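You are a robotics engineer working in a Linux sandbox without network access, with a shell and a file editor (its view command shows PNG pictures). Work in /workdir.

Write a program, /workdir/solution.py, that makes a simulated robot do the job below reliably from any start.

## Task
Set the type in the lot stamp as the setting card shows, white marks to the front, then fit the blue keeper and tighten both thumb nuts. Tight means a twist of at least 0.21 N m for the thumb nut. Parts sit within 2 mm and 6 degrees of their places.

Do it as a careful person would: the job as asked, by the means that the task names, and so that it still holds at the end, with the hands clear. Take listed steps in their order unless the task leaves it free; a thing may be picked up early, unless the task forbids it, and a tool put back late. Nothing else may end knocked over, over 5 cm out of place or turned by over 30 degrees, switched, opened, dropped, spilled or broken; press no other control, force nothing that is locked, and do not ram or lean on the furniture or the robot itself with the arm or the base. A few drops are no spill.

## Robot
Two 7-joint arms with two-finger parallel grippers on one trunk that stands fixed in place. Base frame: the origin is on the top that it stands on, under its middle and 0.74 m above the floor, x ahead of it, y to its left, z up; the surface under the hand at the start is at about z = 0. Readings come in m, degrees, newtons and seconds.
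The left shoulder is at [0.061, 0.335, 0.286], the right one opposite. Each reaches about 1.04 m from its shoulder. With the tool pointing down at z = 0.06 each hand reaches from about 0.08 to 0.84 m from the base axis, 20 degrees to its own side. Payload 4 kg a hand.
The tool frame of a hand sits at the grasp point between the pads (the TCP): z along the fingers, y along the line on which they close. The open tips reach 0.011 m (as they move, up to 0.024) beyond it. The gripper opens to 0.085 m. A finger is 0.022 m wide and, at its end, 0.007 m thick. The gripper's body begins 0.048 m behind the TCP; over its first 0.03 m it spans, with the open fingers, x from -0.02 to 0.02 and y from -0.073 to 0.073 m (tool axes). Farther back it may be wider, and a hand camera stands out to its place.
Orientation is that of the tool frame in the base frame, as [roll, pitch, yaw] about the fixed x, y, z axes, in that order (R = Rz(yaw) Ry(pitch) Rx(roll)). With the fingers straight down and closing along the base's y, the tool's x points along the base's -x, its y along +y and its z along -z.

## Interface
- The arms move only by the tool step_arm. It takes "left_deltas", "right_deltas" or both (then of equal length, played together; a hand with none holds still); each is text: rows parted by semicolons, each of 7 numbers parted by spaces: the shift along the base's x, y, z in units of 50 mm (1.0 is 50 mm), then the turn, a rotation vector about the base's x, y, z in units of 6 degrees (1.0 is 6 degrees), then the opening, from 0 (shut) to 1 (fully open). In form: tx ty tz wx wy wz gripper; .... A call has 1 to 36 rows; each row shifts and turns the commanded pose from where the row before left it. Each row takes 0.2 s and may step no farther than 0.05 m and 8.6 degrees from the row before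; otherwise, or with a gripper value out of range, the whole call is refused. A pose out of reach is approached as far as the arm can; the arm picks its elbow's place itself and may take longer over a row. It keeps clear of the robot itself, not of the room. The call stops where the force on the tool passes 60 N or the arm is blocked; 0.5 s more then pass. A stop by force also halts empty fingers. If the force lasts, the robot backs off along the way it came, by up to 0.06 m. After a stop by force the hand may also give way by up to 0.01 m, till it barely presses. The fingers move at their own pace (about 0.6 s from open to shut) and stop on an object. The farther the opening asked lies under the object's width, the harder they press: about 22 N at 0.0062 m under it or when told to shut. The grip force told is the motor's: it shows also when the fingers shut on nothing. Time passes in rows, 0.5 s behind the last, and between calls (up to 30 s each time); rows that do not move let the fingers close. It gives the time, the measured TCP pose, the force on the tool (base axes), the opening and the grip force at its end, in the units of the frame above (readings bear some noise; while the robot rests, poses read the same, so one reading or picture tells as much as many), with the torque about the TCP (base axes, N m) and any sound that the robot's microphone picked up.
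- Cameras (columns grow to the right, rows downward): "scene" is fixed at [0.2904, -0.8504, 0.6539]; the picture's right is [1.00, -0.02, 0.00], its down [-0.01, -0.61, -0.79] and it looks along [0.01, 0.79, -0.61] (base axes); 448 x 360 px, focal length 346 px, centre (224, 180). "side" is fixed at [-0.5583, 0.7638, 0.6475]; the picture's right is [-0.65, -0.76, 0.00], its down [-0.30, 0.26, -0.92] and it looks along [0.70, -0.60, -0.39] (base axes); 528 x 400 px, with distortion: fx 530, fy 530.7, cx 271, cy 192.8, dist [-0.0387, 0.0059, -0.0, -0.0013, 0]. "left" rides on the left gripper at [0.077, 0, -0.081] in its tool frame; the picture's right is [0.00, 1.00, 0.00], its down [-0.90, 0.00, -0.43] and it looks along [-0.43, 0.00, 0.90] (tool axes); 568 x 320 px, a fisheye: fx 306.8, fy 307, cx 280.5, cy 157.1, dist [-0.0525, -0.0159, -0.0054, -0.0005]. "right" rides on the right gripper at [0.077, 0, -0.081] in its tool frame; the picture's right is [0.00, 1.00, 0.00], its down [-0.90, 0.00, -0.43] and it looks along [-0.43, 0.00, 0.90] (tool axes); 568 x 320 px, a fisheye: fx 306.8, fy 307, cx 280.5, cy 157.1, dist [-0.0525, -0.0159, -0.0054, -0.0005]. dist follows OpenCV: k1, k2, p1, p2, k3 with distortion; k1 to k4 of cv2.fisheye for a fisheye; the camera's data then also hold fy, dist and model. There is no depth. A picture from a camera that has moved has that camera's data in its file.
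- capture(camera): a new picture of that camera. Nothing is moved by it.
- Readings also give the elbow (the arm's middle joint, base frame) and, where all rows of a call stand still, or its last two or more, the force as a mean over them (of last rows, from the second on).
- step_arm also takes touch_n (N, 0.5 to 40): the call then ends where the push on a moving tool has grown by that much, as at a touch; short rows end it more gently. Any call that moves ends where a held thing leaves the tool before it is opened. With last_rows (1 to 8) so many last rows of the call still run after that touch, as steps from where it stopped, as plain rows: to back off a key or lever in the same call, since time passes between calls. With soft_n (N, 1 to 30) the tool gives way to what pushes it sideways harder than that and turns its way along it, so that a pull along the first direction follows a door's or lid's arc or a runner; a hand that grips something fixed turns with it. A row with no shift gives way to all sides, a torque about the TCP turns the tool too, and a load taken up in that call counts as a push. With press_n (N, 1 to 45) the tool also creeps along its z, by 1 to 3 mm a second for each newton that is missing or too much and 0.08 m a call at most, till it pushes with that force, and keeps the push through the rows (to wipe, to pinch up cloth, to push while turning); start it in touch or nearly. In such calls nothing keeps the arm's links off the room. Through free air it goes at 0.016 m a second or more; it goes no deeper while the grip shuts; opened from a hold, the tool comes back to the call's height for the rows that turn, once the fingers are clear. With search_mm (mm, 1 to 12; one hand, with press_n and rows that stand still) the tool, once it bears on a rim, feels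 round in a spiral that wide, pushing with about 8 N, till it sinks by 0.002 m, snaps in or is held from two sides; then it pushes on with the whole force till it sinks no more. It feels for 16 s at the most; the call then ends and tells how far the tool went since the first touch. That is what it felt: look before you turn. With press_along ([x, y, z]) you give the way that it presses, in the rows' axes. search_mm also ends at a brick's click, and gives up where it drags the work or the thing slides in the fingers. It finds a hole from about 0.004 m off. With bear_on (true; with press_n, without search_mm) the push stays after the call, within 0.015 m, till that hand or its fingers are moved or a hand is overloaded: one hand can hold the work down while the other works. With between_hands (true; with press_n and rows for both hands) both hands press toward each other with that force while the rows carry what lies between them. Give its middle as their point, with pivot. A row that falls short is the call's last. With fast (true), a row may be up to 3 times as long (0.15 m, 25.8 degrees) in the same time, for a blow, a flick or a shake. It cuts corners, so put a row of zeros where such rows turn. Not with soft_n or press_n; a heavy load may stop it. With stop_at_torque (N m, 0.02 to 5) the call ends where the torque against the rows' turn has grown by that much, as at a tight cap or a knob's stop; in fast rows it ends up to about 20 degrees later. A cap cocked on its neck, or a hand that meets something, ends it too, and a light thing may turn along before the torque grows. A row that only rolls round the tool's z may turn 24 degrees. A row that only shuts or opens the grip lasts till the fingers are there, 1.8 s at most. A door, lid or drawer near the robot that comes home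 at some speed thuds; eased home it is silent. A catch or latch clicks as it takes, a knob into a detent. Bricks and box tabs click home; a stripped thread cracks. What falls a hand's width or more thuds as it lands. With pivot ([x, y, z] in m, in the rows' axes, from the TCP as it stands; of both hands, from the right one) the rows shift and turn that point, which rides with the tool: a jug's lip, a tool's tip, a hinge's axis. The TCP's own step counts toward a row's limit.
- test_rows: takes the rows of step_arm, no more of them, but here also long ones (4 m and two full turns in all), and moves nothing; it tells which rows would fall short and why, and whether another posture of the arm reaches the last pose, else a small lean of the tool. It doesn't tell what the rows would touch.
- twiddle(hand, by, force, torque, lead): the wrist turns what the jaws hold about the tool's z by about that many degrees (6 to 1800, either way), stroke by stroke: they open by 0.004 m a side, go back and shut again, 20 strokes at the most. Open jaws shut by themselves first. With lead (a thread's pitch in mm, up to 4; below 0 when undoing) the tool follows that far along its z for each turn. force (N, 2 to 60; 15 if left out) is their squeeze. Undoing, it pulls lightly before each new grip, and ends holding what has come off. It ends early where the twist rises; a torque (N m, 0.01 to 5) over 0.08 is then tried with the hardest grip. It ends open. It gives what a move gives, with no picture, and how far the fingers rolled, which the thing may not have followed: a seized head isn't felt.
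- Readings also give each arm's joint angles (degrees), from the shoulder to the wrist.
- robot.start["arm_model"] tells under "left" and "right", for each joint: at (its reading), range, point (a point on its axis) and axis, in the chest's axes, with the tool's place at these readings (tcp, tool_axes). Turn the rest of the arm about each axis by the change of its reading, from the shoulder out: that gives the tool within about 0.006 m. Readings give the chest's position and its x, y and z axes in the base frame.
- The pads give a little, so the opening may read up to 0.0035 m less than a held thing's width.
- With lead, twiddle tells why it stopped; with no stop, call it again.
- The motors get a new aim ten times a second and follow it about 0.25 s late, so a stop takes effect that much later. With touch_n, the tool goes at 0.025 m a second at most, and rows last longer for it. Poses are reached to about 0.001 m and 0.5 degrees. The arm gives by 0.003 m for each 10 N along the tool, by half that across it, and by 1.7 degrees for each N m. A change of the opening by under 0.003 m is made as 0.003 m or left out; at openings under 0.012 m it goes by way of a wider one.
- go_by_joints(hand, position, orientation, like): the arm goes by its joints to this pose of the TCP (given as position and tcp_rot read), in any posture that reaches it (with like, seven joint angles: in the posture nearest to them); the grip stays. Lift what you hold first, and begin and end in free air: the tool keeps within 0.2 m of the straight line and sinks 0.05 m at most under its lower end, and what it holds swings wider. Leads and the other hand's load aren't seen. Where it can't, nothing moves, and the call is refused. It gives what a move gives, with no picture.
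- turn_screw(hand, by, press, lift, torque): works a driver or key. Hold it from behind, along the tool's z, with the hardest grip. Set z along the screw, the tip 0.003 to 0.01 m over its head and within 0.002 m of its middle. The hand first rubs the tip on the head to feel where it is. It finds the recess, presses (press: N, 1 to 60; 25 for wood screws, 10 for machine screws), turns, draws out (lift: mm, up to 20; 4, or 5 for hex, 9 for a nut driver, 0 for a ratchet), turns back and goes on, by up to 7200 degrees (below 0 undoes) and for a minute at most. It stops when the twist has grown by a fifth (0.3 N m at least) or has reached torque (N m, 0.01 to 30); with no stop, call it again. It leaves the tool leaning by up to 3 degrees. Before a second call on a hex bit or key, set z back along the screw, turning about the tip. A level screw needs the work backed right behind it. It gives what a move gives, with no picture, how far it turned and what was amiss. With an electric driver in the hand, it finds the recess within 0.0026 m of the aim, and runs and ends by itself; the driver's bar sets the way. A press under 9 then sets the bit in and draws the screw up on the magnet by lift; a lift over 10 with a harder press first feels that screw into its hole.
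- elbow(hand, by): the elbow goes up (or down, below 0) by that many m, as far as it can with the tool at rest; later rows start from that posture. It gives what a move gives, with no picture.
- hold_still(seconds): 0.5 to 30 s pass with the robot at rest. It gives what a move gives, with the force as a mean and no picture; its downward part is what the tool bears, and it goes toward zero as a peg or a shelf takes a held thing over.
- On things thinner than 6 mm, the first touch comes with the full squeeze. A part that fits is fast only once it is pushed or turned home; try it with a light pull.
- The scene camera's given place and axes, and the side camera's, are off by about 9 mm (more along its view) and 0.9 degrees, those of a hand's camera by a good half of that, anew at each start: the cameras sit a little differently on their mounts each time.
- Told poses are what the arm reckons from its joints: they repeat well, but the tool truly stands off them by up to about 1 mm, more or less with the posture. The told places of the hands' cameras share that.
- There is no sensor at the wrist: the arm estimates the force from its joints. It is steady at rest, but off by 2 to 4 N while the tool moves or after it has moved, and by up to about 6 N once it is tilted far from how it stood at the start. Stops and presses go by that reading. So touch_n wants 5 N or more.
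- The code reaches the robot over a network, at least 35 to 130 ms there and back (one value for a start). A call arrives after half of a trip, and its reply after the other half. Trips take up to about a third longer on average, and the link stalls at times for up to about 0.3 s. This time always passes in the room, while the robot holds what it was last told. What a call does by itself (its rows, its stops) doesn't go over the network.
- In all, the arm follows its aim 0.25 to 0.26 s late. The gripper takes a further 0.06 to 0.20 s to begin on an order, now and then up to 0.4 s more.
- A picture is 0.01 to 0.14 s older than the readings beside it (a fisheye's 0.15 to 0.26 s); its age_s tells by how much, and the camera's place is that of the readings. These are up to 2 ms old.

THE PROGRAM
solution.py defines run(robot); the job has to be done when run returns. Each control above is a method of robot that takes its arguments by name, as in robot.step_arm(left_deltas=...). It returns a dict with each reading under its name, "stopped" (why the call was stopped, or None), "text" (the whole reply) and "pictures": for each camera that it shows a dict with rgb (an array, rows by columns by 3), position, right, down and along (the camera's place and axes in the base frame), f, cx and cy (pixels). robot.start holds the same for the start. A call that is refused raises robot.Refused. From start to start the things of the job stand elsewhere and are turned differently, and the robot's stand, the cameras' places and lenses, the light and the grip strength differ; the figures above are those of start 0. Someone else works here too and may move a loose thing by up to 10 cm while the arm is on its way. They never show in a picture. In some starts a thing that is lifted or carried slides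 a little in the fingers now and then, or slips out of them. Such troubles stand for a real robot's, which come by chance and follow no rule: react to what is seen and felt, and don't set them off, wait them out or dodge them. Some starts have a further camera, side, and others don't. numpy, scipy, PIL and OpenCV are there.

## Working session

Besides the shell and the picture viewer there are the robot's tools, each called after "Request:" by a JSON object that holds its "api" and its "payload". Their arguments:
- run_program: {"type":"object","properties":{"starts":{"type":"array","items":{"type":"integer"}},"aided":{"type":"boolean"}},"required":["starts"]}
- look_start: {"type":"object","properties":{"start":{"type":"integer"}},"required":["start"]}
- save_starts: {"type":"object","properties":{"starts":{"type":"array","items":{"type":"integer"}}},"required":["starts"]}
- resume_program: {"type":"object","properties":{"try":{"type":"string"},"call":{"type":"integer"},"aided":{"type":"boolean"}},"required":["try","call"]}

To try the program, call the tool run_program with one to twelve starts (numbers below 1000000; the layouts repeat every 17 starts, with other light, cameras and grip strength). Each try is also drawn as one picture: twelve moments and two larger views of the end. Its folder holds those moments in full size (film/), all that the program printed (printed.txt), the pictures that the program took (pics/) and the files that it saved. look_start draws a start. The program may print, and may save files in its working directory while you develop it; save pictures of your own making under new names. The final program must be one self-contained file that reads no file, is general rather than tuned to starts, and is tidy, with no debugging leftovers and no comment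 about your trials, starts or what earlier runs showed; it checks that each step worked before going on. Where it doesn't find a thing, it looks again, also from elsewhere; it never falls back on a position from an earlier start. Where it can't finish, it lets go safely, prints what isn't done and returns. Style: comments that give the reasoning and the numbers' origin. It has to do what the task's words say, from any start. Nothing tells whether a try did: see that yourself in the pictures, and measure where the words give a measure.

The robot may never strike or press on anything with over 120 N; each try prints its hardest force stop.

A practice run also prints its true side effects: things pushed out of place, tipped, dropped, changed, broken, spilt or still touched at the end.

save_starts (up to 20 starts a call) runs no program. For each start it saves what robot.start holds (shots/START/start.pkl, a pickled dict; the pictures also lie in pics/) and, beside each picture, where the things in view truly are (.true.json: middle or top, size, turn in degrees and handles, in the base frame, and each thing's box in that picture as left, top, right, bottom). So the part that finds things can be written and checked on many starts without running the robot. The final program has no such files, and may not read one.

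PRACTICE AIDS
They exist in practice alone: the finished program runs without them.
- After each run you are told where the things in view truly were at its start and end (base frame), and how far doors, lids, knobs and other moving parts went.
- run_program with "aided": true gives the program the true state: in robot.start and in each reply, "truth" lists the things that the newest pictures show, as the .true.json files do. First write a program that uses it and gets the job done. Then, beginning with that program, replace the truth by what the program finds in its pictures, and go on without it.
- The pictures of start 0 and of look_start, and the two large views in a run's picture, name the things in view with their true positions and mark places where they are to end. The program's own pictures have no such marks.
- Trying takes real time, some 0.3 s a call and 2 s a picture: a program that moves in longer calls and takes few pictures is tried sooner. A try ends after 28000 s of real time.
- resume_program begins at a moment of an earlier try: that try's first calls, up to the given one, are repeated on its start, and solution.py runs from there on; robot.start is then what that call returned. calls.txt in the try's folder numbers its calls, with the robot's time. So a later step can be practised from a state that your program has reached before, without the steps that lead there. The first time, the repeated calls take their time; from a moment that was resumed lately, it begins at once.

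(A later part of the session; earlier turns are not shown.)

```bash
cd /workdir && cat src/00_head.py src/10_geometry.py
```

```text
"""Set the lot stamp: type and spacers as the card shows, then keeper and thumb nuts."""

import collections
import functools
import heapq
import itertools

import cv2
import numpy as np
from numpy.linalg import norm
from scipy.optimize import linear_sum_assignment
from scipy.spatial.transform import Rotation


class Trouble(Exception):
    """A step did not work; the caller may try another way."""


# --------------------------------------------------------------------------
# Poses: 4 x 4 matrices, lengths in metres, angles in degrees
# --------------------------------------------------------------------------

X, Y, Z = np.eye(3)


def pose(position=(0, 0, 0), rotation=np.eye(3)):
    result = np.eye(4)
    result[:3, :3], result[:3, 3] = rotation, position
    return result


def shift(x=0.0, y=0.0, z=0.0):
    return pose((x, y, z))


def rotation_of(vector):
    return cv2.Rodrigues(np.asarray(vector, float))[0]


def turn(axis, degrees):
    return pose(rotation=rotation_of(np.radians(degrees) * np.asarray(axis, float)))


def nudge(six):
    """The pose made of a shift and a rotation vector (radians)."""
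    return pose(six[:3], rotation_of(six[3:6]))


def inverse(frame):
    return pose(-frame[:3, 3] @ frame[:3, :3], frame[:3, :3].T)


def carry(frame, points):
    """Points given in a frame, expressed in that frame's parent."""
    return np.asarray(points, float) @ frame[:3, :3].T + frame[:3, 3]


def difference(start, end):
    """Shift and rotation vector, in the parent's axes, that lead from start to end."""
    spin = Rotation.from_matrix(end[:3, :3] @ start[:3, :3].T).as_rotvec()
    return end[:3, 3] - start[:3, 3], spin


def advance(start, move, spin):
    return pose(start[:3, 3] + move, rotation_of(spin) @ start[:3, :3])


def between(start, end, stride, swing):
    """Poses on the straight way to end, at most stride metres and swing degrees apart."""
    move, spin = difference(start, end)
    count = int(np.ceil(max(norm(move) / stride, np.degrees(norm(spin)) / swing, 1e-6)))
    return [advance(start, move * k / count, spin * k / count) for k in range(1, count + 1)]


def levelled(frame, z=0.0):
    """The upright pose at height z with this frame's place and heading."""
    return flat(*frame[:2, 3], heading(frame), z)


def at_height(frame, z):
    return shift(z=z - frame[2, 3]) @ frame


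def heading(frame):
    return np.degrees(np.arctan2(frame[1, 0], frame[0, 0]))


def lean(frame):
    """Angle between a frame's z and the vertical."""
    return np.degrees(np.arccos(np.clip(frame[2, 2], -1, 1)))


def flat(x, y, yaw=0.0, z=0.0):
    return shift(x, y, z) @ turn(Z, yaw)


def apart(one, other):
    """The distance between two frames as seen from above."""
    return norm(one[:2, 3] - other[:2, 3])


# Turns an upright frame into a tool that points down, its camera on the +x side.
DOWN = turn(X, 180)


class Shape:
    """A rigid thing: solids that collide and hide, and edges that pictures show."""

    def __init__(self, boxes=(), posts=(), lines=(), rings=(), spacing=0.003):
        """boxes: (low corner, high corner); posts: upright cylinders (x, y, radius,
        bottom, top); lines: (end, end); rings: level circles (x, y, z, radius)."""
        self.boxes = [(np.array(low, float), np.array(high, float)) for low, high in boxes]
        self.posts = list(posts)
        points, tangents = [np.zeros((0, 3))], [np.zeros((0, 3))]
        for a, b in lines:
            a, b = np.array(a, float), np.array(b, float)
            length = norm(b - a)
            # Stay off the corners, where two edges blur into one another.
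            end = min(0.0015 / length, 0.5)
            steps = np.linspace(end, 1 - end, max(1, round(length / spacing)))
            points.append(a + steps[:, None] * (b - a))
            tangents.append(np.tile((b - a) / length, (len(steps), 1)))
        for x, y, z, radius in rings:
            angle = np.linspace(0, 2 * np.pi, max(12, round(6.3 * radius / spacing)), False)
            cos, sin = np.cos(angle), np.sin(angle)
            points.append(np.column_stack([x + radius * cos, y + radius * sin, z + 0 * cos]))
            tangents.append(np.column_stack([-sin, cos, 0 * cos]))
        self.points, self.tangents = np.vstack(points), np.vstack(tangents)
        self.hulls = self.solids()
        self.corners = np.vstack(self.hulls)
        self.middle = (self.corners.min(0) + self.corners.max(0)) / 2
        self.radius = norm(self.corners - self.middle, axis=1).max()

    def core(self):
        """Points that lie over 2.5 mm deep inside the solids."""
        low, high = self.corners.min(0) + 0.003, self.corners.max(0) - 0.003
        grid = np.array(list(itertools.product(*map(np.arange, low, high, [0.0035] * 3))))
        return grid[self.distance(grid) < -0.0025]

    def span(self, frame):
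        """The lowest and the highest level that the shape reaches at frame."""
        levels = carry(frame, self.corners)[:, 2]
        return levels.min(), levels.max()

    def distance(self, points):
        """Signed distance of points (own frame) from the solids."""
        best = np.full(points.shape[:-1], np.inf)
        gaps = [np.maximum(low - points, points - high) for low, high in self.boxes]
        for x, y, radius, bottom, top in self.posts:
            outward = np.hypot(points[..., 0] - x, points[..., 1] - y) - radius
            upward = np.maximum(bottom - points[..., 2], points[..., 2] - top)
            gaps.append(np.stack([outward, upward], -1))
        for gap in gaps:
            outside = norm(np.maximum(gap, 0), axis=-1)
            best = np.minimum(best, outside + np.minimum(gap.max(-1), 0))
        return best

    def hides(self, eye, points, grow):
        """Which points (own frame) lie behind the solids, grown by so much, seen from eye."""
        ray = points - eye + 1e-12
        hidden = np.zeros(len(points), bool)
        for low, high in self.boxes:
            a, b = (low - grow - eye) / ray, (high + grow - eye) / ray
            enter, leave = np.minimum(a, b).max(1), np.maximum(a, b).min(1)
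            hidden |= (enter < leave) & (enter < 1) & (leave > 0)
        for x, y, radius, bottom, top in self.posts:
            offset = eye[:2] - (x, y)
            square = (ray[:, :2] ** 2).sum(1)
            middle = -(ray[:, :2] @ offset) / square
            half = np.sqrt(np.maximum(
                middle ** 2 - (offset @ offset - (radius + grow) ** 2) / square, 0))
            a, b = (bottom - grow - eye[2]) / ray[:, 2], (top + grow - eye[2]) / ray[:, 2]
            enter = np.maximum(middle - half, np.minimum(a, b))
            leave = np.minimum(middle + half, np.maximum(a, b))
            hidden |= (enter < leave) & (enter < 1) & (leave > 0)
        return hidden

    def solids(self):
        """For each solid, points whose convex hull it is."""
        circle = np.linspace(0, 2 * np.pi, 16, False)
        return ([np.array(list(itertools.product(*zip(low, high)))) for low, high in self.boxes]
                + [np.array([(x + radius * np.cos(a), y + radius * np.sin(a), z)
                             for a in circle for z in (bottom, top)])
                   for x, y, radius, bottom, top in self.posts])


def block(length, width, bottom, top, x=0.0, y=0.0):
    return (x - length / 2, y - width / 2, bottom), (x + length / 2, y + width / 2, top)


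def rectangle(length, width, z, x=0.0, y=0.0):
    corners = [(x + a * length / 2, y + b * width / 2, z)
               for a, b in ((-1, -1), (1, -1), (1, 1), (-1, 1))]
    return list(zip(corners, corners[1:] + corners[:1]))


def uprights(length, width, bottom, top):
    return [((x, y, bottom), (x, y, top))
            for x in (-length / 2, length / 2) for y in (-width / 2, width / 2)]


# --------------------------------------------------------------------------
# The parts. Their sizes were measured by fitting these outlines to hand-camera
# pictures. Each frame has its origin under the part's middle, x along the row
# of type from pocket 1 to pocket 12, y to the back and z up.
# --------------------------------------------------------------------------

CHASE_TOP, BOSS_TOP, STUD_TOP, POCKET_FLOOR = 0.0326, 0.046, 0.066, 0.020
POCKETS = (np.arange(12) - 5.5) * 0.017
STUDS = (-0.122, 0.122)
CHASE_SOLIDS = dict(
    boxes=[block(0.280, 0.056, 0, CHASE_TOP)],
    posts=[post for x in STUDS
           for post in ((x, 0, 0.0125, 0, BOSS_TOP), (x, 0, 0.004, 0, STUD_TOP))])
CHASE_OUTLINE = Shape(**CHASE_SOLIDS, lines=rectangle(0.280, 0.056, CHASE_TOP), spacing=0.004)
FULL_CHASE = Shape(**CHASE_SOLIDS, lines=rectangle(0.280, 0.056, CHASE_TOP),
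                   rings=[(x, 0, *ring) for x in STUDS
                          for ring in ((BOSS_TOP, 0.0125), (STUD_TOP, 0.004))])
CHASE = Shape(
    **CHASE_SOLIDS,
    lines=rectangle(0.280, 0.056, CHASE_TOP)
    + [line for x in POCKETS for line in rectangle(0.0148, 0.0208, CHASE_TOP, x)],
    rings=[(x, 0, BOSS_TOP, 0.0125) for x in STUDS])

SHANK = (0.014, 0.020, 0.026)       # of type and spacers: along the row, across it, height
HEAD_WIDTH = 0.015


def slug(height):
    """A piece of type or a spacer: a shank with two shoulders and a narrower head."""
    thick, wide, shoulder = SHANK
    half = [(wide / 2, 0), (wide / 2, shoulder), (HEAD_WIDTH / 2, shoulder),
            (HEAD_WIDTH / 2, height)]
    profile = half + [(-y, z) for y, z in half[::-1]]
    lines = [((-thick / 2, y, z), (thick / 2, y, z)) for y, z in profile]
    lines += [((x, *a), (x, *b)) for a, b in zip(profile, profile[1:] + profile[:1])
              for x in (-thick / 2, thick / 2)]
    return Shape([block(thick, wide, 0, shoulder), block(thick, HEAD_WIDTH, 0, height)],
                 lines=lines, spacing=0.0015)


TYPE_HEIGHT, SPACER_HEIGHT = 0.038, 0.034
TYPE, SPACER = slug(TYPE_HEIGHT), slug(SPACER_HEIGHT)

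HOLDER_FLOOR, HOLDER_TOP = 0.008, 0.016
HOLDER_SEATS = (np.arange(5) - 2) * 0.042
HOLDER = Shape([block(0.206, 0.040, 0, HOLDER_TOP)], spacing=0.004,
               lines=rectangle(0.206, 0.040, HOLDER_TOP) + rectangle(0.206, 0.040, 0))

KEEPER_WIDTH, KEEPER_THICK = 0.044, 0.008
KEEPER_TOP = BOSS_TOP + KEEPER_THICK


def plate(bottom):
    """The keeper: a bar with a slot for the heads of the type and a hole for each stud."""
    top = bottom + KEEPER_THICK
    return Shape([block(0.276, 0.0135, bottom, top, y=y) for y in (-0.01525, 0.01525)]
                 + [block(0.0345, KEEPER_WIDTH, bottom, top, x=x) for x in (-0.12075, 0.12075)],
                 lines=[line for z in (bottom, top) for line
                        in rectangle(0.276, KEEPER_WIDTH, z) + rectangle(0.207, 0.017, z)],
                 rings=[(x, 0, top, 0.0052) for x in STUDS])


KEEPER, COVERED_CHASE = plate(0), plate(BOSS_TOP)

# What shows of a stud once the keeper is on: its end, and the hole that it comes out of.
STUD_END = Shape(posts=[(0, 0, 0.004, KEEPER_TOP, STUD_TOP - 0.0004),
                        (0, 0, 0.005, KEEPER_TOP, KEEPER_TOP)])

NUT_WIDTH, NUT_HEIGHT = 0.028, 0.016
NUT = Shape(posts=[(0, 0, NUT_WIDTH / 2, 0, NUT_HEIGHT)], spacing=0.002,
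            rings=[(0, 0, z, r) for z in (0, NUT_HEIGHT) for r in (0.0134, 0.0049)])

# The heights at which a part can rest flat: bench, holder, chase and the tops of set type.
LEVELS = np.array([0, HOLDER_FLOOR, HOLDER_TOP, POCKET_FLOOR, CHASE_TOP, BOSS_TOP,
                   KEEPER_TOP, POCKET_FLOOR + TYPE_HEIGHT + 0.001])

# The card leans back by 30 degrees. Its frame has its origin in the middle of the lower
# edge, y up the sheet and z out of it; the solid takes in the prop behind it.
CARD_STANCE = shift(z=0.0057) @ turn(X, 60)
CELLS, CELL_SIZE = (np.arange(12) - 5.5) * 0.0327, (0.0305, 0.044)
FRONT_ROW, MIRRORED_ROW = 0.081, 0.177
CARD = Shape([block(0.420, 0.306, -0.17, 0, y=0.147)], spacing=0.008,
             lines=rectangle(0.420, 0.300, 0, y=0.150)
             + rectangle(0.390, CELL_SIZE[1], 0, y=FRONT_ROW)
             + rectangle(0.390, CELL_SIZE[1], 0, y=MIRRORED_ROW))


class Thing:
    """A shape at a pose in the base frame."""

    def __init__(self, shape, frame, name=""):
        self.shape, self.frame, self.name = shape, frame, name
        self.glyph = None       # of a piece of type: its sign, as the card prints it,
        self.tumbled = False    # and whether its front has yet to be found again
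        self.set_aside = False  # whether it has been put on a free spot for a better grasp

    @property
    def middle(self):
        return carry(self.frame, self.shape.middle)

    def distance(self, points):
        return self.shape.distance(carry(inverse(self.frame), points))

    def hides(self, eye, points, grow):
        back = inverse(self.frame)
        return self.shape.hides(carry(back, eye), carry(back, points), grow)


# --------------------------------------------------------------------------
# The gripper, in its tool frame
# --------------------------------------------------------------------------

FULL_OPENING = 0.085


def tip_reach(opening):
    """How far the fingertips reach past the TCP: 11 mm when open, 24 mm when shut,
    on the arc of a 62 mm link."""
    return 0.024 - 0.062 + np.sqrt(0.062 ** 2 - (opening / 2 - 0.0045) ** 2)


def finger_boxes(opening):
    """Pad, finger back and linkage on either side, as (low corner, high corner)."""
    tip, gap = tip_reach(opening), opening / 2
    one_side = [((-0.011, gap, tip - 0.038), (0.011, gap + 0.007, tip)),
                ((-0.008, gap + 0.004, tip - 0.040), (0.008, gap + 0.014, tip - 0.012)),
                ((-0.018, gap, -0.060), (0.018, gap + 0.036, tip - 0.034))]
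    return one_side + [((low[0], -high[1], low[2]), (high[0], -low[1], high[2]))
                       for low, high in one_side]


def box_points(low, high, spacing):
    """Points all over a box's surface."""
    axes = [np.linspace(a, b, int(np.ceil((b - a) / spacing)) + 1) for a, b in zip(low, high)]
    grid = np.array(list(itertools.product(*axes)))
    return grid[(np.isclose(grid, low) | np.isclose(grid, high)).any(1)]


# The rest of the hand, as the side camera shows it, with about 5 mm to spare: knuckle
# housing, camera block, cable block, the wrist's own camera and the wrist.
HAND_BODY = np.vstack(
    [box_points(low, high, 0.013) for low, high in (
        ((-0.025, -0.065, -0.080), (0.025, 0.065, -0.045)),
        ((0.050, -0.025, -0.122), (0.107, 0.025, -0.072)),
        ((-0.063, -0.020, -0.125), (-0.040, 0.020, -0.070)),
        ((0.040, -0.050, -0.175), (0.085, 0.050, -0.135)))]
    + [[(0.048 * np.cos(a), 0.048 * np.sin(a), z) for a in np.linspace(0, 2 * np.pi, 20, False)]
       for z in np.r_[-0.31:-0.2:0.03, -0.19:-0.07:0.014]])


@functools.lru_cache
def hand_points(opening):
    """Points over the whole hand; close together on the pads, which work in tight places."""
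    boxes = finger_boxes(opening)
    return np.vstack([box_points(low, high, spacing)
                      for (low, high), spacing in zip(boxes, (0.0056, 0.008, 0.013) * 2)]
                     + [HAND_BODY])
```

```bash
cd /workdir && cat src/20_vision.py
```

```text
# --------------------------------------------------------------------------
# Pictures and outline fitting
# --------------------------------------------------------------------------

# Colours as log(red / green) + i log(blue / green), less the same for the bench's mat:
# that takes out both the light's strength and the camera's cast. Medians over many pictures.
GREY, WOOD, BRASS, BLUE = 0.18 + 0.14j, 0.39 - 0.09j, 0.38 - 0.52j, -0.15 + 0.32j
COLOURS = {TYPE: GREY, SPACER: BRASS, NUT: BRASS, KEEPER: BLUE}


def camera_pose(picture):
    axes = np.column_stack([picture["right"], picture["down"], picture["along"]])
    left, _, right = np.linalg.svd(axes)
    return pose(picture["position"], left @ right)


class View:
    """One picture of a hand camera, with the state of that hand."""

    def __init__(self, picture, arm, opening):
        self.rgb = np.asarray(picture["rgb"], np.float32)
        self.arm, self.opening = arm, opening
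        self.told = camera_pose(picture)
        self.tool = self.told @ inverse(arm.mount)
        self.focal = np.array([picture["f"], picture.get("fy", picture["f"])])
        self.centre = np.array([picture["cx"], picture["cy"]])
        self.warp = np.r_[np.asarray(picture["dist"])[3::-1], 1.0]
        self.clear = self.clear_pixels()
        red, green, blue = cv2.split(np.log(cv2.GaussianBlur(self.rgb, (0, 0), 0.8) + 4))
        tint = red - green + 1j * (blue - green)
        # The mat is the bright one of the green things; the wall behind it is a dark green.
        mat = (tint.real < -0.12) & (tint.imag < -0.02) & (self.clear > 0)
        mat = mat & (green > np.percentile(green[mat], 80) - 0.5) if mat.any() else self.clear > 0
        self.tint = tint - np.median(tint.real[mat]) - 1j * np.median(tint.imag[mat])
        self.light = green - np.median(green[mat])

    @property
    def camera(self):
        return self.told @ self.arm.mount_error

    @property
    def eye(self):
        return self.camera[:3, 3]

    def project(self, points, camera=None):
        """Pixels of points in the base frame, by OpenCV's fisheye model."""
        local = carry(inverse(self.camera if camera is None else camera), points)
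        radius = np.hypot(local[..., 0], local[..., 1]) + 1e-12
        # Beyond 80 degrees the model's polynomial would fold back into the picture.
        angle = np.minimum(np.arctan2(radius, local[..., 2]), 1.4)
        scale = angle * np.polyval(self.warp, angle ** 2) / radius
        return self.centre + self.focal * local[..., :2] * scale[..., None]

    def rays(self, pixels):
        """Unit directions in the base frame of pixels."""
        offset = (np.asarray(pixels, float) - self.centre) / self.focal
        radius = norm(offset, axis=-1) + 1e-12
        angle = radius
        for _ in range(8):
            angle = np.minimum(radius / np.polyval(self.warp, angle ** 2), 1.4)
        local = np.concatenate([offset * (np.sin(angle) / radius)[..., None],
                                np.cos(angle)[..., None]], -1)
        return local @ self.camera[:3, :3].T

    def on_level(self, pixels, z):
        """Where the pixels' rays meet the level plane at height z."""
        rays = self.rays(pixels)
        return self.eye + rays * ((z - self.eye[2]) / np.minimum(rays[..., 2], -1e-3))[..., None]

    def clear_pixels(self):
        """1 where the picture shows the room: not the fingers, the rim or the dark corners."""
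        rows, columns = self.rgb.shape[:2]
        mask = np.zeros((rows, columns), np.float32)
        cv2.circle(mask, (round(self.centre[0]), round(self.centre[1])), 290, 1, -1)
        mask[:3], mask[-3:], mask[:, :3], mask[:, -3:] = 0, 0, 0, 0
        grow = self.arm.mount_doubt
        for low, high in finger_boxes(self.opening):
            corners = Shape([(np.array(low) - grow, np.array(high) + grow)]).corners
            pixels = self.project(carry(self.tool, corners)).round().astype(np.int32)
            cv2.fillConvexPoly(mask, cv2.convexHull(pixels), 0)
        return mask

    def shows(self, colour):
        """For each pixel, from -1 if it is not of that colour to 1 if it is; 0 if hidden."""
        ratio = self.tint / colour
        # Brass and wood lie 40 degrees of hue apart; paper, steel and type all count as grey.
        share = np.clip(1.2 * ratio.real, 0, 1) * (
            np.abs(np.angle(ratio)) < np.radians(30 if colour == GREY else 20))
        return ((2 * share - 1) * self.clear).astype(np.float32)

    def sees(self, points, others=()):
        """Which points are in the clear part of the picture and behind none of the others."""
        seen = sample(self.clear, self.project(points), cv2.INTER_NEAREST) > 0
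        for other in others:
            seen &= ~other.hides(self.eye, points, 0.0008)
        return seen

    def paint(self, points, image=None):
        return sample(self.rgb if image is None else image, self.project(points))


def sample(image, pixels, method=cv2.INTER_LINEAR):
    """An image's values at an array of (column, row) pixels; 0 outside it."""
    pixels = np.asarray(pixels, np.float32)
    count = pixels.size // 2
    # OpenCV takes a map of at most 32767 rows and columns.
    table = np.zeros((count // 1024 + 1, 1024, 2), np.float32)
    table.reshape(-1, 2)[:count] = pixels.reshape(-1, 2)
    values = cv2.remap(image, table, None, method)
    values = values.reshape(-1, *image.shape[2:])[:count]
    return values.reshape(*pixels.shape[:-1], *image.shape[2:])


class Edges:
    """The edges of a thing as found in one view, within reach pixels of where they should be."""

    def __init__(self, view, shape, frame, reach, others=()):
        points = carry(frame, shape.points)
        seen = view.sees(points, others)
        seen &= ~Thing(shape, frame).hides(view.eye, points, -0.0001)
        points, tangents = points[seen], shape.tangents[seen] @ frame[:3, :3].T
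        pixels = view.project(points)
        along = view.project(points + 1e-4 * tangents) - pixels
        along /= norm(along, axis=1, keepdims=True) + 1e-12
        normal = np.column_stack([-along[:, 1], along[:, 0]])

        # The colour profile across each edge, averaged over 4 px along it against the grain.
        steps = np.arange(-reach - 1, reach + 1.01, 0.25)
        across = pixels[:, None] + steps[None, :, None] * normal[:, None]
        profile = np.mean([sample(view.rgb, across + k * along[:, None], cv2.INTER_CUBIC)
                           for k in (-1.5, -0.5, 0.5, 1.5)], 0)
        slope, steps = norm(profile[:, 4:] - profile[:, :-4], axis=2), steps[2:-2]
        peaks = np.zeros_like(slope)
        peaks[:, 1:-1] = (slope[:, 1:-1] >= slope[:, :-2]) & (slope[:, 1:-1] > slope[:, 2:])
        # The strongest step wins, with a leaning to the nearer ones.
        merit = slope * peaks * np.exp(-0.5 * (steps / (0.8 * reach)) ** 2)
        index, best = np.arange(len(points)), np.clip(merit.argmax(1), 1, len(steps) - 2)
        before, top, after = (slope[index, best + k] for k in (-1, 0, 1))
        vertex = np.clip(0.5 * (before - after) / (before - 2 * top + after - 1e-9), -1, 1)
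        offset = steps[best] + 0.25 * vertex
        found = (top > 7) & (peaks[index, best] > 0)    # grain makes steps of up to 7 levels

        self.view, self.expected = view, len(points)
        self.points, self.normal = shape.points[seen][found], normal[found]
        self.pixels = pixels[found] + offset[found, None] * self.normal

    def errors(self, frame, camera=None):
        pixels = self.view.project(carry(frame, self.points), camera)
        return ((pixels - self.pixels) * self.normal).sum(1)


def adjust(errors, values, spread, scale):
    """Robust least squares. spread is each value's prior deviation from 0 (0 keeps it fixed);
    errors much above scale pixels count as wrong matches."""
    values, spread = np.array(values, float), np.asarray(spread, float)
    free = np.flatnonzero(spread > 0)
    for _ in range(4):
        base = errors(values)
        slopes = np.column_stack([(errors(values + 1e-6 * np.eye(len(values))[k]) - base) / 1e-6
                                  for k in free])
        weighted = slopes.T / (1 + (base / scale) ** 2)
        prior = 1 / spread[free] ** 2
        values[free] -= np.linalg.solve(weighted @ slopes + np.diag(prior),
                                        weighted @ base + prior * values[free])
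    return values


def loose(x=0.0, y=0.0, z=0.0, roll=0.0, pitch=0.0, yaw=0.0):
    """How far a pose may be off, along and about three axes (metres, degrees)."""
    return np.r_[x, y, z, np.radians([roll, pitch, yaw])]


def support_of(errors, found):
    """The share of the visible edge points that lie within a pixel of an edge in the pictures."""
    return (np.abs(errors) < 1).sum() / max(sum(edges.expected for edges in found), 20)


def fit(shape, frame, views, spread, reaches=(4, 2.5, 1.5, 1.5), others=(), pivot=None):
    """Move a shape onto its edges in the views, about a pivot (a pose; its own frame if left
    out). Gives the new frame and its support."""
    pivot = frame if pivot is None else pivot
    local, change = inverse(pivot) @ frame, np.zeros(6)
    for reach in reaches:
        found = [Edges(view, shape, pivot @ nudge(change) @ local, reach, others)
                 for view in views]

        def errors(values):
            moved = pivot @ nudge(values) @ local
            return np.concatenate([edges.errors(moved) for edges in found])

        change = adjust(errors, change, spread, reach / 4)
    return pivot @ nudge(change) @ local, support_of(errors(change), found)


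def calibrate(arm, chase, views):
    """Find how the arm's camera truly sits on its mount, together with the chase's pose,
    from views of the chase from several sides. Gives that pose and the fit's support."""
    # The mount is told to about 5 mm and half a degree; twice that leaves it free.
    spread = np.r_[loose(0.010, 0.010, 0.015, 1, 1, 1), loose(0.02, 0.02, 0.0002, 0, 0, 5)]
    stages = [(CHASE_OUTLINE, 10), (CHASE_OUTLINE, 5), (CHASE, 3), (CHASE, 2), (CHASE, 1.5)]

    def errors(values):
        return np.concatenate([edges.errors(chase @ nudge(values[6:]),
                                            edges.view.told @ nudge(values)) for edges in found])

    # From over half a pocket off the fit settles on the wrong pockets, so it gets nine starts.
    results = []
    for offset in itertools.product((0, -0.008, 0.008), (0, -0.008, 0.008), [0]):
        drift = np.mean([view.told[:3, :3] @ offset for view in views], 0) @ chase[:3, :3]
        values = np.r_[offset, 0, 0, 0, drift[:2], 0, 0, 0, 0]
        for shape, reach in stages:
            arm.mount_error = nudge(values)
            found = [Edges(view, shape, chase @ nudge(values[6:]), reach) for view in views]
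            values = adjust(errors, values, spread, reach / 4)
        results.append((support_of(errors(values), found), values))
    support, values = max(results, key=lambda result: result[0])
    arm.mount_error = nudge(values)
    return chase @ nudge(values[6:]), support


def find_bars(views, colour, size, level, yaws=range(0, 180, 3), open_back=False):
    """Flat rectangles of a colour and size (length, width) at a level, the clearest first,
    as (contrast, frame); contrast is 1 for a whole one with other colours all round it.
    With open_back the colour may go on behind the rectangle."""
    cell, rim = 0.004, 0.016
    (length, width), origin = size, np.array([-0.2, -0.9])
    grid = origin + cell * np.stack(np.meshgrid(np.arange(300), np.arange(450)), -1)
    points = np.dstack([grid, np.full(grid.shape[:2], level)])
    total, weight = 0, 0.1
    for view in views:
        # Steep, near views are sharper, and less is hidden in them.
        trust = norm(points - view.eye, axis=2) ** -4
        total = total + trust * view.paint(points, view.shows(colour))
        weight = weight + trust * view.paint(points, view.clear)
    plan = (total / weight).astype(np.float32)

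    steps = cell * np.arange(-round(length / cell / 2) - 8, round(length / cell / 2) + 9)
    offsets = steps[None] + 1j * steps[:, None]
    contrasts = []
    for yaw in yaws:
        local = offsets * np.exp(-1j * np.radians(yaw))
        outside = np.maximum(np.abs(local.real) - length / 2, np.abs(local.imag) - width / 2)
        inside = np.clip(0.5 - outside / cell, 0, 1)
        ring = (outside > cell) & (outside < rim + cell) & ((local.imag < 0) | (not open_back))
        contrasts.append(cv2.filter2D(plan, -1, inside / inside.sum() - ring / ring.sum()) / 2)
    best, angle = np.max(contrasts, 0), np.argmax(contrasts, 0)
    bars = []
    while best.max() > 0.3 and len(bars) < 6:
        peak = np.unravel_index(best.argmax(), best.shape)
        bars.append((best[peak], flat(*grid[peak], yaws[angle[peak]])))
        local = np.abs(carry(inverse(bars[-1][1]), points))
        best[(local[..., 0] < 0.8 * length) & (local[..., 1] < width)] = 0
    return bars


def appearance(view, shape, known):
    """For each pixel, from 0 to 1, how much it looks like a part of this shape that is none of
    the known ones."""
    image = np.maximum(view.shows(COLOURS[shape]), 0)
    if shape is TYPE:
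        # Steel is as grey, but type is always darker than what it lies on, once its white
        # signs are taken out: they are up to 3 mm or 5 px wide.
        dark = -cv2.morphologyEx(view.light, cv2.MORPH_OPEN, np.ones((5, 5)))
        image = np.clip(0.6 * dark + 0.4 * np.maximum(image, dark - 0.5), 0, 1) * view.clear
    for thing in known:
        if COLOURS.get(thing.shape) == COLOURS[shape]:
            outline = cv2.convexHull(view.project(carry(thing.frame, thing.shape.corners))
                                     .round().astype(np.int32))
            cv2.fillConvexPoly(image, outline, 0)
            cv2.polylines(image, [outline], True, 0, 2)
    return image


def blobs(views, images, points, others):
    """At each point, how clearly the images show a patch of a small part's size there."""
    total, count = 0, 0.4
    for view, image in zip(views, images):
        scale = view.focal[0] / view.eye[2]
        fine, coarse = (cv2.GaussianBlur(image, (0, 0), size * scale) for size in (0.005, 0.014))
        trust = view.sees(points, others) * (view.eye[2] / norm(points - view.eye, axis=1)) ** 2
        total, count = total + trust * view.paint(points, fine - coarse), count + trust
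    return total / count


def lattice(middle, reach, step, levels):
    steps = np.arange(-reach, reach + step / 2, step)
    return np.stack(np.meshgrid(middle[0] + steps, middle[1] + steps, levels), -1).reshape(-1, 3)


def match(shape, frame, moves, views, images):
    """For the shape at frame shifted by each of the moves, by how much the images are
    stronger within its silhouette than just outside, times the root of its area (in metres):
    a silhouette that is too large then does as badly as one that is too small."""
    cover = 0
    middle = carry(frame, shape.middle)
    for view, image in zip(views, images):
        scale = view.focal[0] / norm(middle - view.eye)
        centre, places = view.project(middle), view.project(middle + moves)
        half = int(1.3 * scale * shape.radius) + 7
        margin = int(np.abs(places - centre).max()) + 2
        stencil = np.zeros((2 * half + 1,) * 2, np.float32)
        for hull in shape.hulls:
            pixels = (view.project(carry(frame, hull)) - centre + half) * 16
            cv2.fillConvexPoly(stencil, cv2.convexHull(pixels.astype(np.int32)), 1, shift=4)
        ring = cv2.dilate(stencil, np.ones((9, 9))) - stencil
        stencil = (stencil / stencil.sum() - ring / ring.sum()) * np.sqrt(stencil.sum())
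        window = cv2.getRectSubPix(image, (2 * (half + margin) + 1,) * 2, tuple(centre))
        overlap = cv2.matchTemplate(window, stencil, cv2.TM_CCORR)
        cover = cover + sample(overlap, places - centre + margin) / scale / len(views)
    return cover


def stances(shape):
    """The turns in which a part may come to rest, and whether it then needs a prop."""
    if shape is KEEPER:
        # One end on a stud tilts it by 14 degrees; its heading is roughly known.
        return [(turn(Z, yaw) @ turn(Y, pitch) @ turn(X, roll), bool(pitch or roll))
                for yaw in (-4, -2, 0, 2, 4) for pitch in range(-16, 17, 4)
                for roll in range(-60, 61, 15)]
    if shape is NUT:
        attitudes = [(0, X, 0), *itertools.product((20, 40, 65, 90), [X], range(0, 360, 30))]
    else:
        attitudes = [*itertools.product((0, 180), [X], range(0, 180, 15)), *itertools.product(
            (15, 35, 55, 72, 90, 108, 130, 155), (X, Y), range(0, 360, 15))]
    return [(turn(Z, yaw) @ turn(axis, tilt), tilt % 90 > 0) for tilt, axis, yaw in attitudes]


def is_sunk(part, known):
    """Whether a part would be inside another thing. Chase and holders are open down the middle."""
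    for thing in known:
        local = carry(inverse(thing.frame) @ part.frame, part.shape.core)
        solid = (np.abs(local[:, 1]) > SHANK[1] / 2) | (thing.shape not in (CHASE, HOLDER))
        if (solid & (thing.shape.distance(local) < 0)).any():
            return True
    return False


def recognise(shapes, place, views, known):
    """The part near a place (a pose) that best explains the views; how clearly it stands out
    in them (0 to 1); and the support of its outline."""
    images = [appearance(view, shapes[0], known) for view in views]
    reach = 0.03 if KEEPER in shapes else 0.01
    if KEEPER not in shapes:
        points = lattice(place[:2, 3], 0.024, 0.003, np.arange(0.006, 0.08, 0.003))
        place = pose(points[blobs(views, images, points, ()).argmax()])
    trials = {False: [], True: []}
    for shape in shapes:
        for attitude, propped in stances(shape):
            frame = place @ attitude @ shift(*-shape.middle)
            bottom = shape.span(frame)[0]
            # Unpropped, it lies on one of the level tops that there are.
            heights = reach * np.linspace(-1.2, 1.2, 13) if propped else LEVELS - bottom
            heights = heights[(np.abs(heights) < 2 * reach) & (heights > -bottom - 0.002)]
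            if not len(heights):
                continue
            moves = lattice((0, 0), reach, reach / 10, heights)
            cover = match(shape, frame, moves, views, images)
            for height in [moves[cover.argmax(), 2]] if propped else heights:
                best = np.where(moves[:, 2] == height, cover, -1).argmax()
                trials[propped].append((cover[best], Thing(shape, pose(moves[best]) @ frame)))
    results = []
    for propped, found in trials.items():
        spread = loose(0.004, 0.004, 0.003, 10, 10, 10) if propped else loose(0.004, 0.004, yaw=10)
        parts = (part for _, part in sorted(found, key=lambda trial: -trial[0]))
        for part in itertools.islice((part for part in parts if not is_sunk(part, known)), 12):
            part.frame, support = fit(part.shape, part.frame, views, spread, others=known,
                                      pivot=pose(part.middle))
            # The small parts show about as much as a square of 25 mm.
            cover = match(part.shape, part.frame, np.zeros((1, 3)), views, images)[0] / 0.025
            results.append((part, cover, support, propped))
    most = max([0.1] + [result[1] for result in results])
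    # A propped pose has more freedom to fit by chance, so it must do clearly better.
    return max(results, key=lambda r: 2 * r[1] / most + r[2] - 0.12 * r[3],
               default=(None, 0, 0))[:3]


PRINT_STEP = 0.00025    # what a pixel measures in a straightened picture of a face


def straighten(view, face, width, height, step=PRINT_STEP, image=None):
    """A flat face (a frame, z out of it) as seen from straight in front."""
    across, up = (step * (np.arange(n) - (n - 1) / 2) for n in (round(width / step),
                                                                round(height / step)))
    grid = np.stack(np.meshgrid(across, -up, [0]), -1)[:, :, 0]
    return view.paint(carry(face, grid), image)


def card_glyph(view, cell):
    """The white sign in one of the card's cells, cut to its bounds; None for a spacer's cell."""
    size = (CELL_SIZE[0] - 0.004, CELL_SIZE[1] - 0.008, 0.0004)
    if straighten(view, cell, *size, view.shows(BRASS)).mean() > 0:
        return None
    grey = straighten(view, cell, *size).mean(2)
    dark, bright = np.percentile(grey, (20, 98))
    grey = np.clip((grey - dark) / (bright - dark + 1e-6), 0, 1).astype(np.float32)
    count, labels, stats, _ = cv2.connectedComponentsWithStats((grey > 0.5).astype(np.uint8))
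    if count < 2:
        raise Trouble("a cell of the card is blank")
    x, y, width, height, _ = stats[1 + stats[1:, 4].argmax()]
    return grey[y:y + height, x:x + width]


def resemblance(glyph, frame, views):
    """How well a piece of type at frame shows a sign, -1 to 1: as the white mark on its
    front and, mirrored, as its face. Each counts by how squarely and closely it is seen."""
    total, weights = 0.0, 1e-6
    for face, sign, height in ((shift(0, -SHANK[1] / 2, 0.019) @ turn(X, 90), glyph, 0.0100),
                               (shift(z=TYPE_HEIGHT + 0.001), glyph[:, ::-1], 0.0117)):
        face = frame @ face
        for view in views:
            ray = view.eye - face[:3, 3]
            square = ray @ face[:3, 2] / norm(ray)
            if square < 0.3 or not view.sees(carry(face, 0.005 * np.array([X, -X, Y, -Y]))).all():
                continue
            patch = straighten(view, face, 0.0155, 0.017).mean(2).astype(np.float32)
            best = -1
            for stretch in (0.8, 0.9, 1.0, 1.1):
                rows = round(height / PRINT_STEP)
                columns = min(round(stretch * rows * sign.shape[1] / sign.shape[0]), 48)
                template = np.zeros((56, 50), np.float32)
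                top, left = (56 - rows) // 2, (50 - columns) // 2
                template[top:top + rows, left:left + columns] = cv2.resize(sign, (columns, rows))
                template = cv2.GaussianBlur(template, (0, 0), 1.5)
                best = max(best, cv2.matchTemplate(patch, template, cv2.TM_CCOEFF_NORMED).max())
            weight = (square / norm(ray)) ** 2
            total, weights = total + weight * best, weights + weight
    return total / weights


def find_stud(view, frame):
    """How far a stud is from where a frame under it says; None if that is over 7 mm.
    Its whole outline against the blue keeper counts, since its top may look like its side."""
    moves = lattice((0, 0), 0.007, 0.00025, [0])
    not_blue = np.clip(1 - (view.tint / BLUE).real, 0, 1).astype(np.float32)
    cover = match(STUD_END, frame, moves, [view], [not_blue])
    # It shows as much as a square of 10 mm would.
    return moves[cover.argmax()] if cover.max() > 0.005 else None


def darkness(frame, views, others):
    """How dark the flanks of a piece of type at frame are: 1 for black, 0 for the mat's
    brightness. In a picture they have under a third of that, an empty pocket over half."""
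    flank = [(SHANK[0] / 2 + 0.0002, y, z) for y in (-0.005, 0, 0.005)
             for z in np.arange(0.003, 0.036, 0.004)]
    light = [np.zeros(0)]
    for view, way in itertools.product(views, (0, 180)):
        side = frame @ turn(Z, way)
        ray = view.eye - side[:3, 3]
        if ray @ side[:3, 0] > 0.25 * norm(ray):
            points = carry(side, flank)
            light.append(view.paint(points, view.light)[view.sees(points, others)])
    light = np.concatenate(light)
    return 1 - np.exp(np.median(light)) if len(light) > 5 else 1


def likeness(part, frame, views, others=()):
    """How clearly the views show the part at frame, up to 1: standing type by its sign, the
    rest by colour."""
    if part.shape is TYPE and lean(frame) < 25 and not part.tumbled:
        return min(resemblance(part.glyph, frame, views), darkness(frame, views, others))
    points = carry(frame, part.shape.core)
    shares = np.concatenate([
        view.paint(points, appearance(view, part.shape, ()))[view.sees(points, others)]
        for view in views])
    return shares.sum() / max(len(shares), 1)
```

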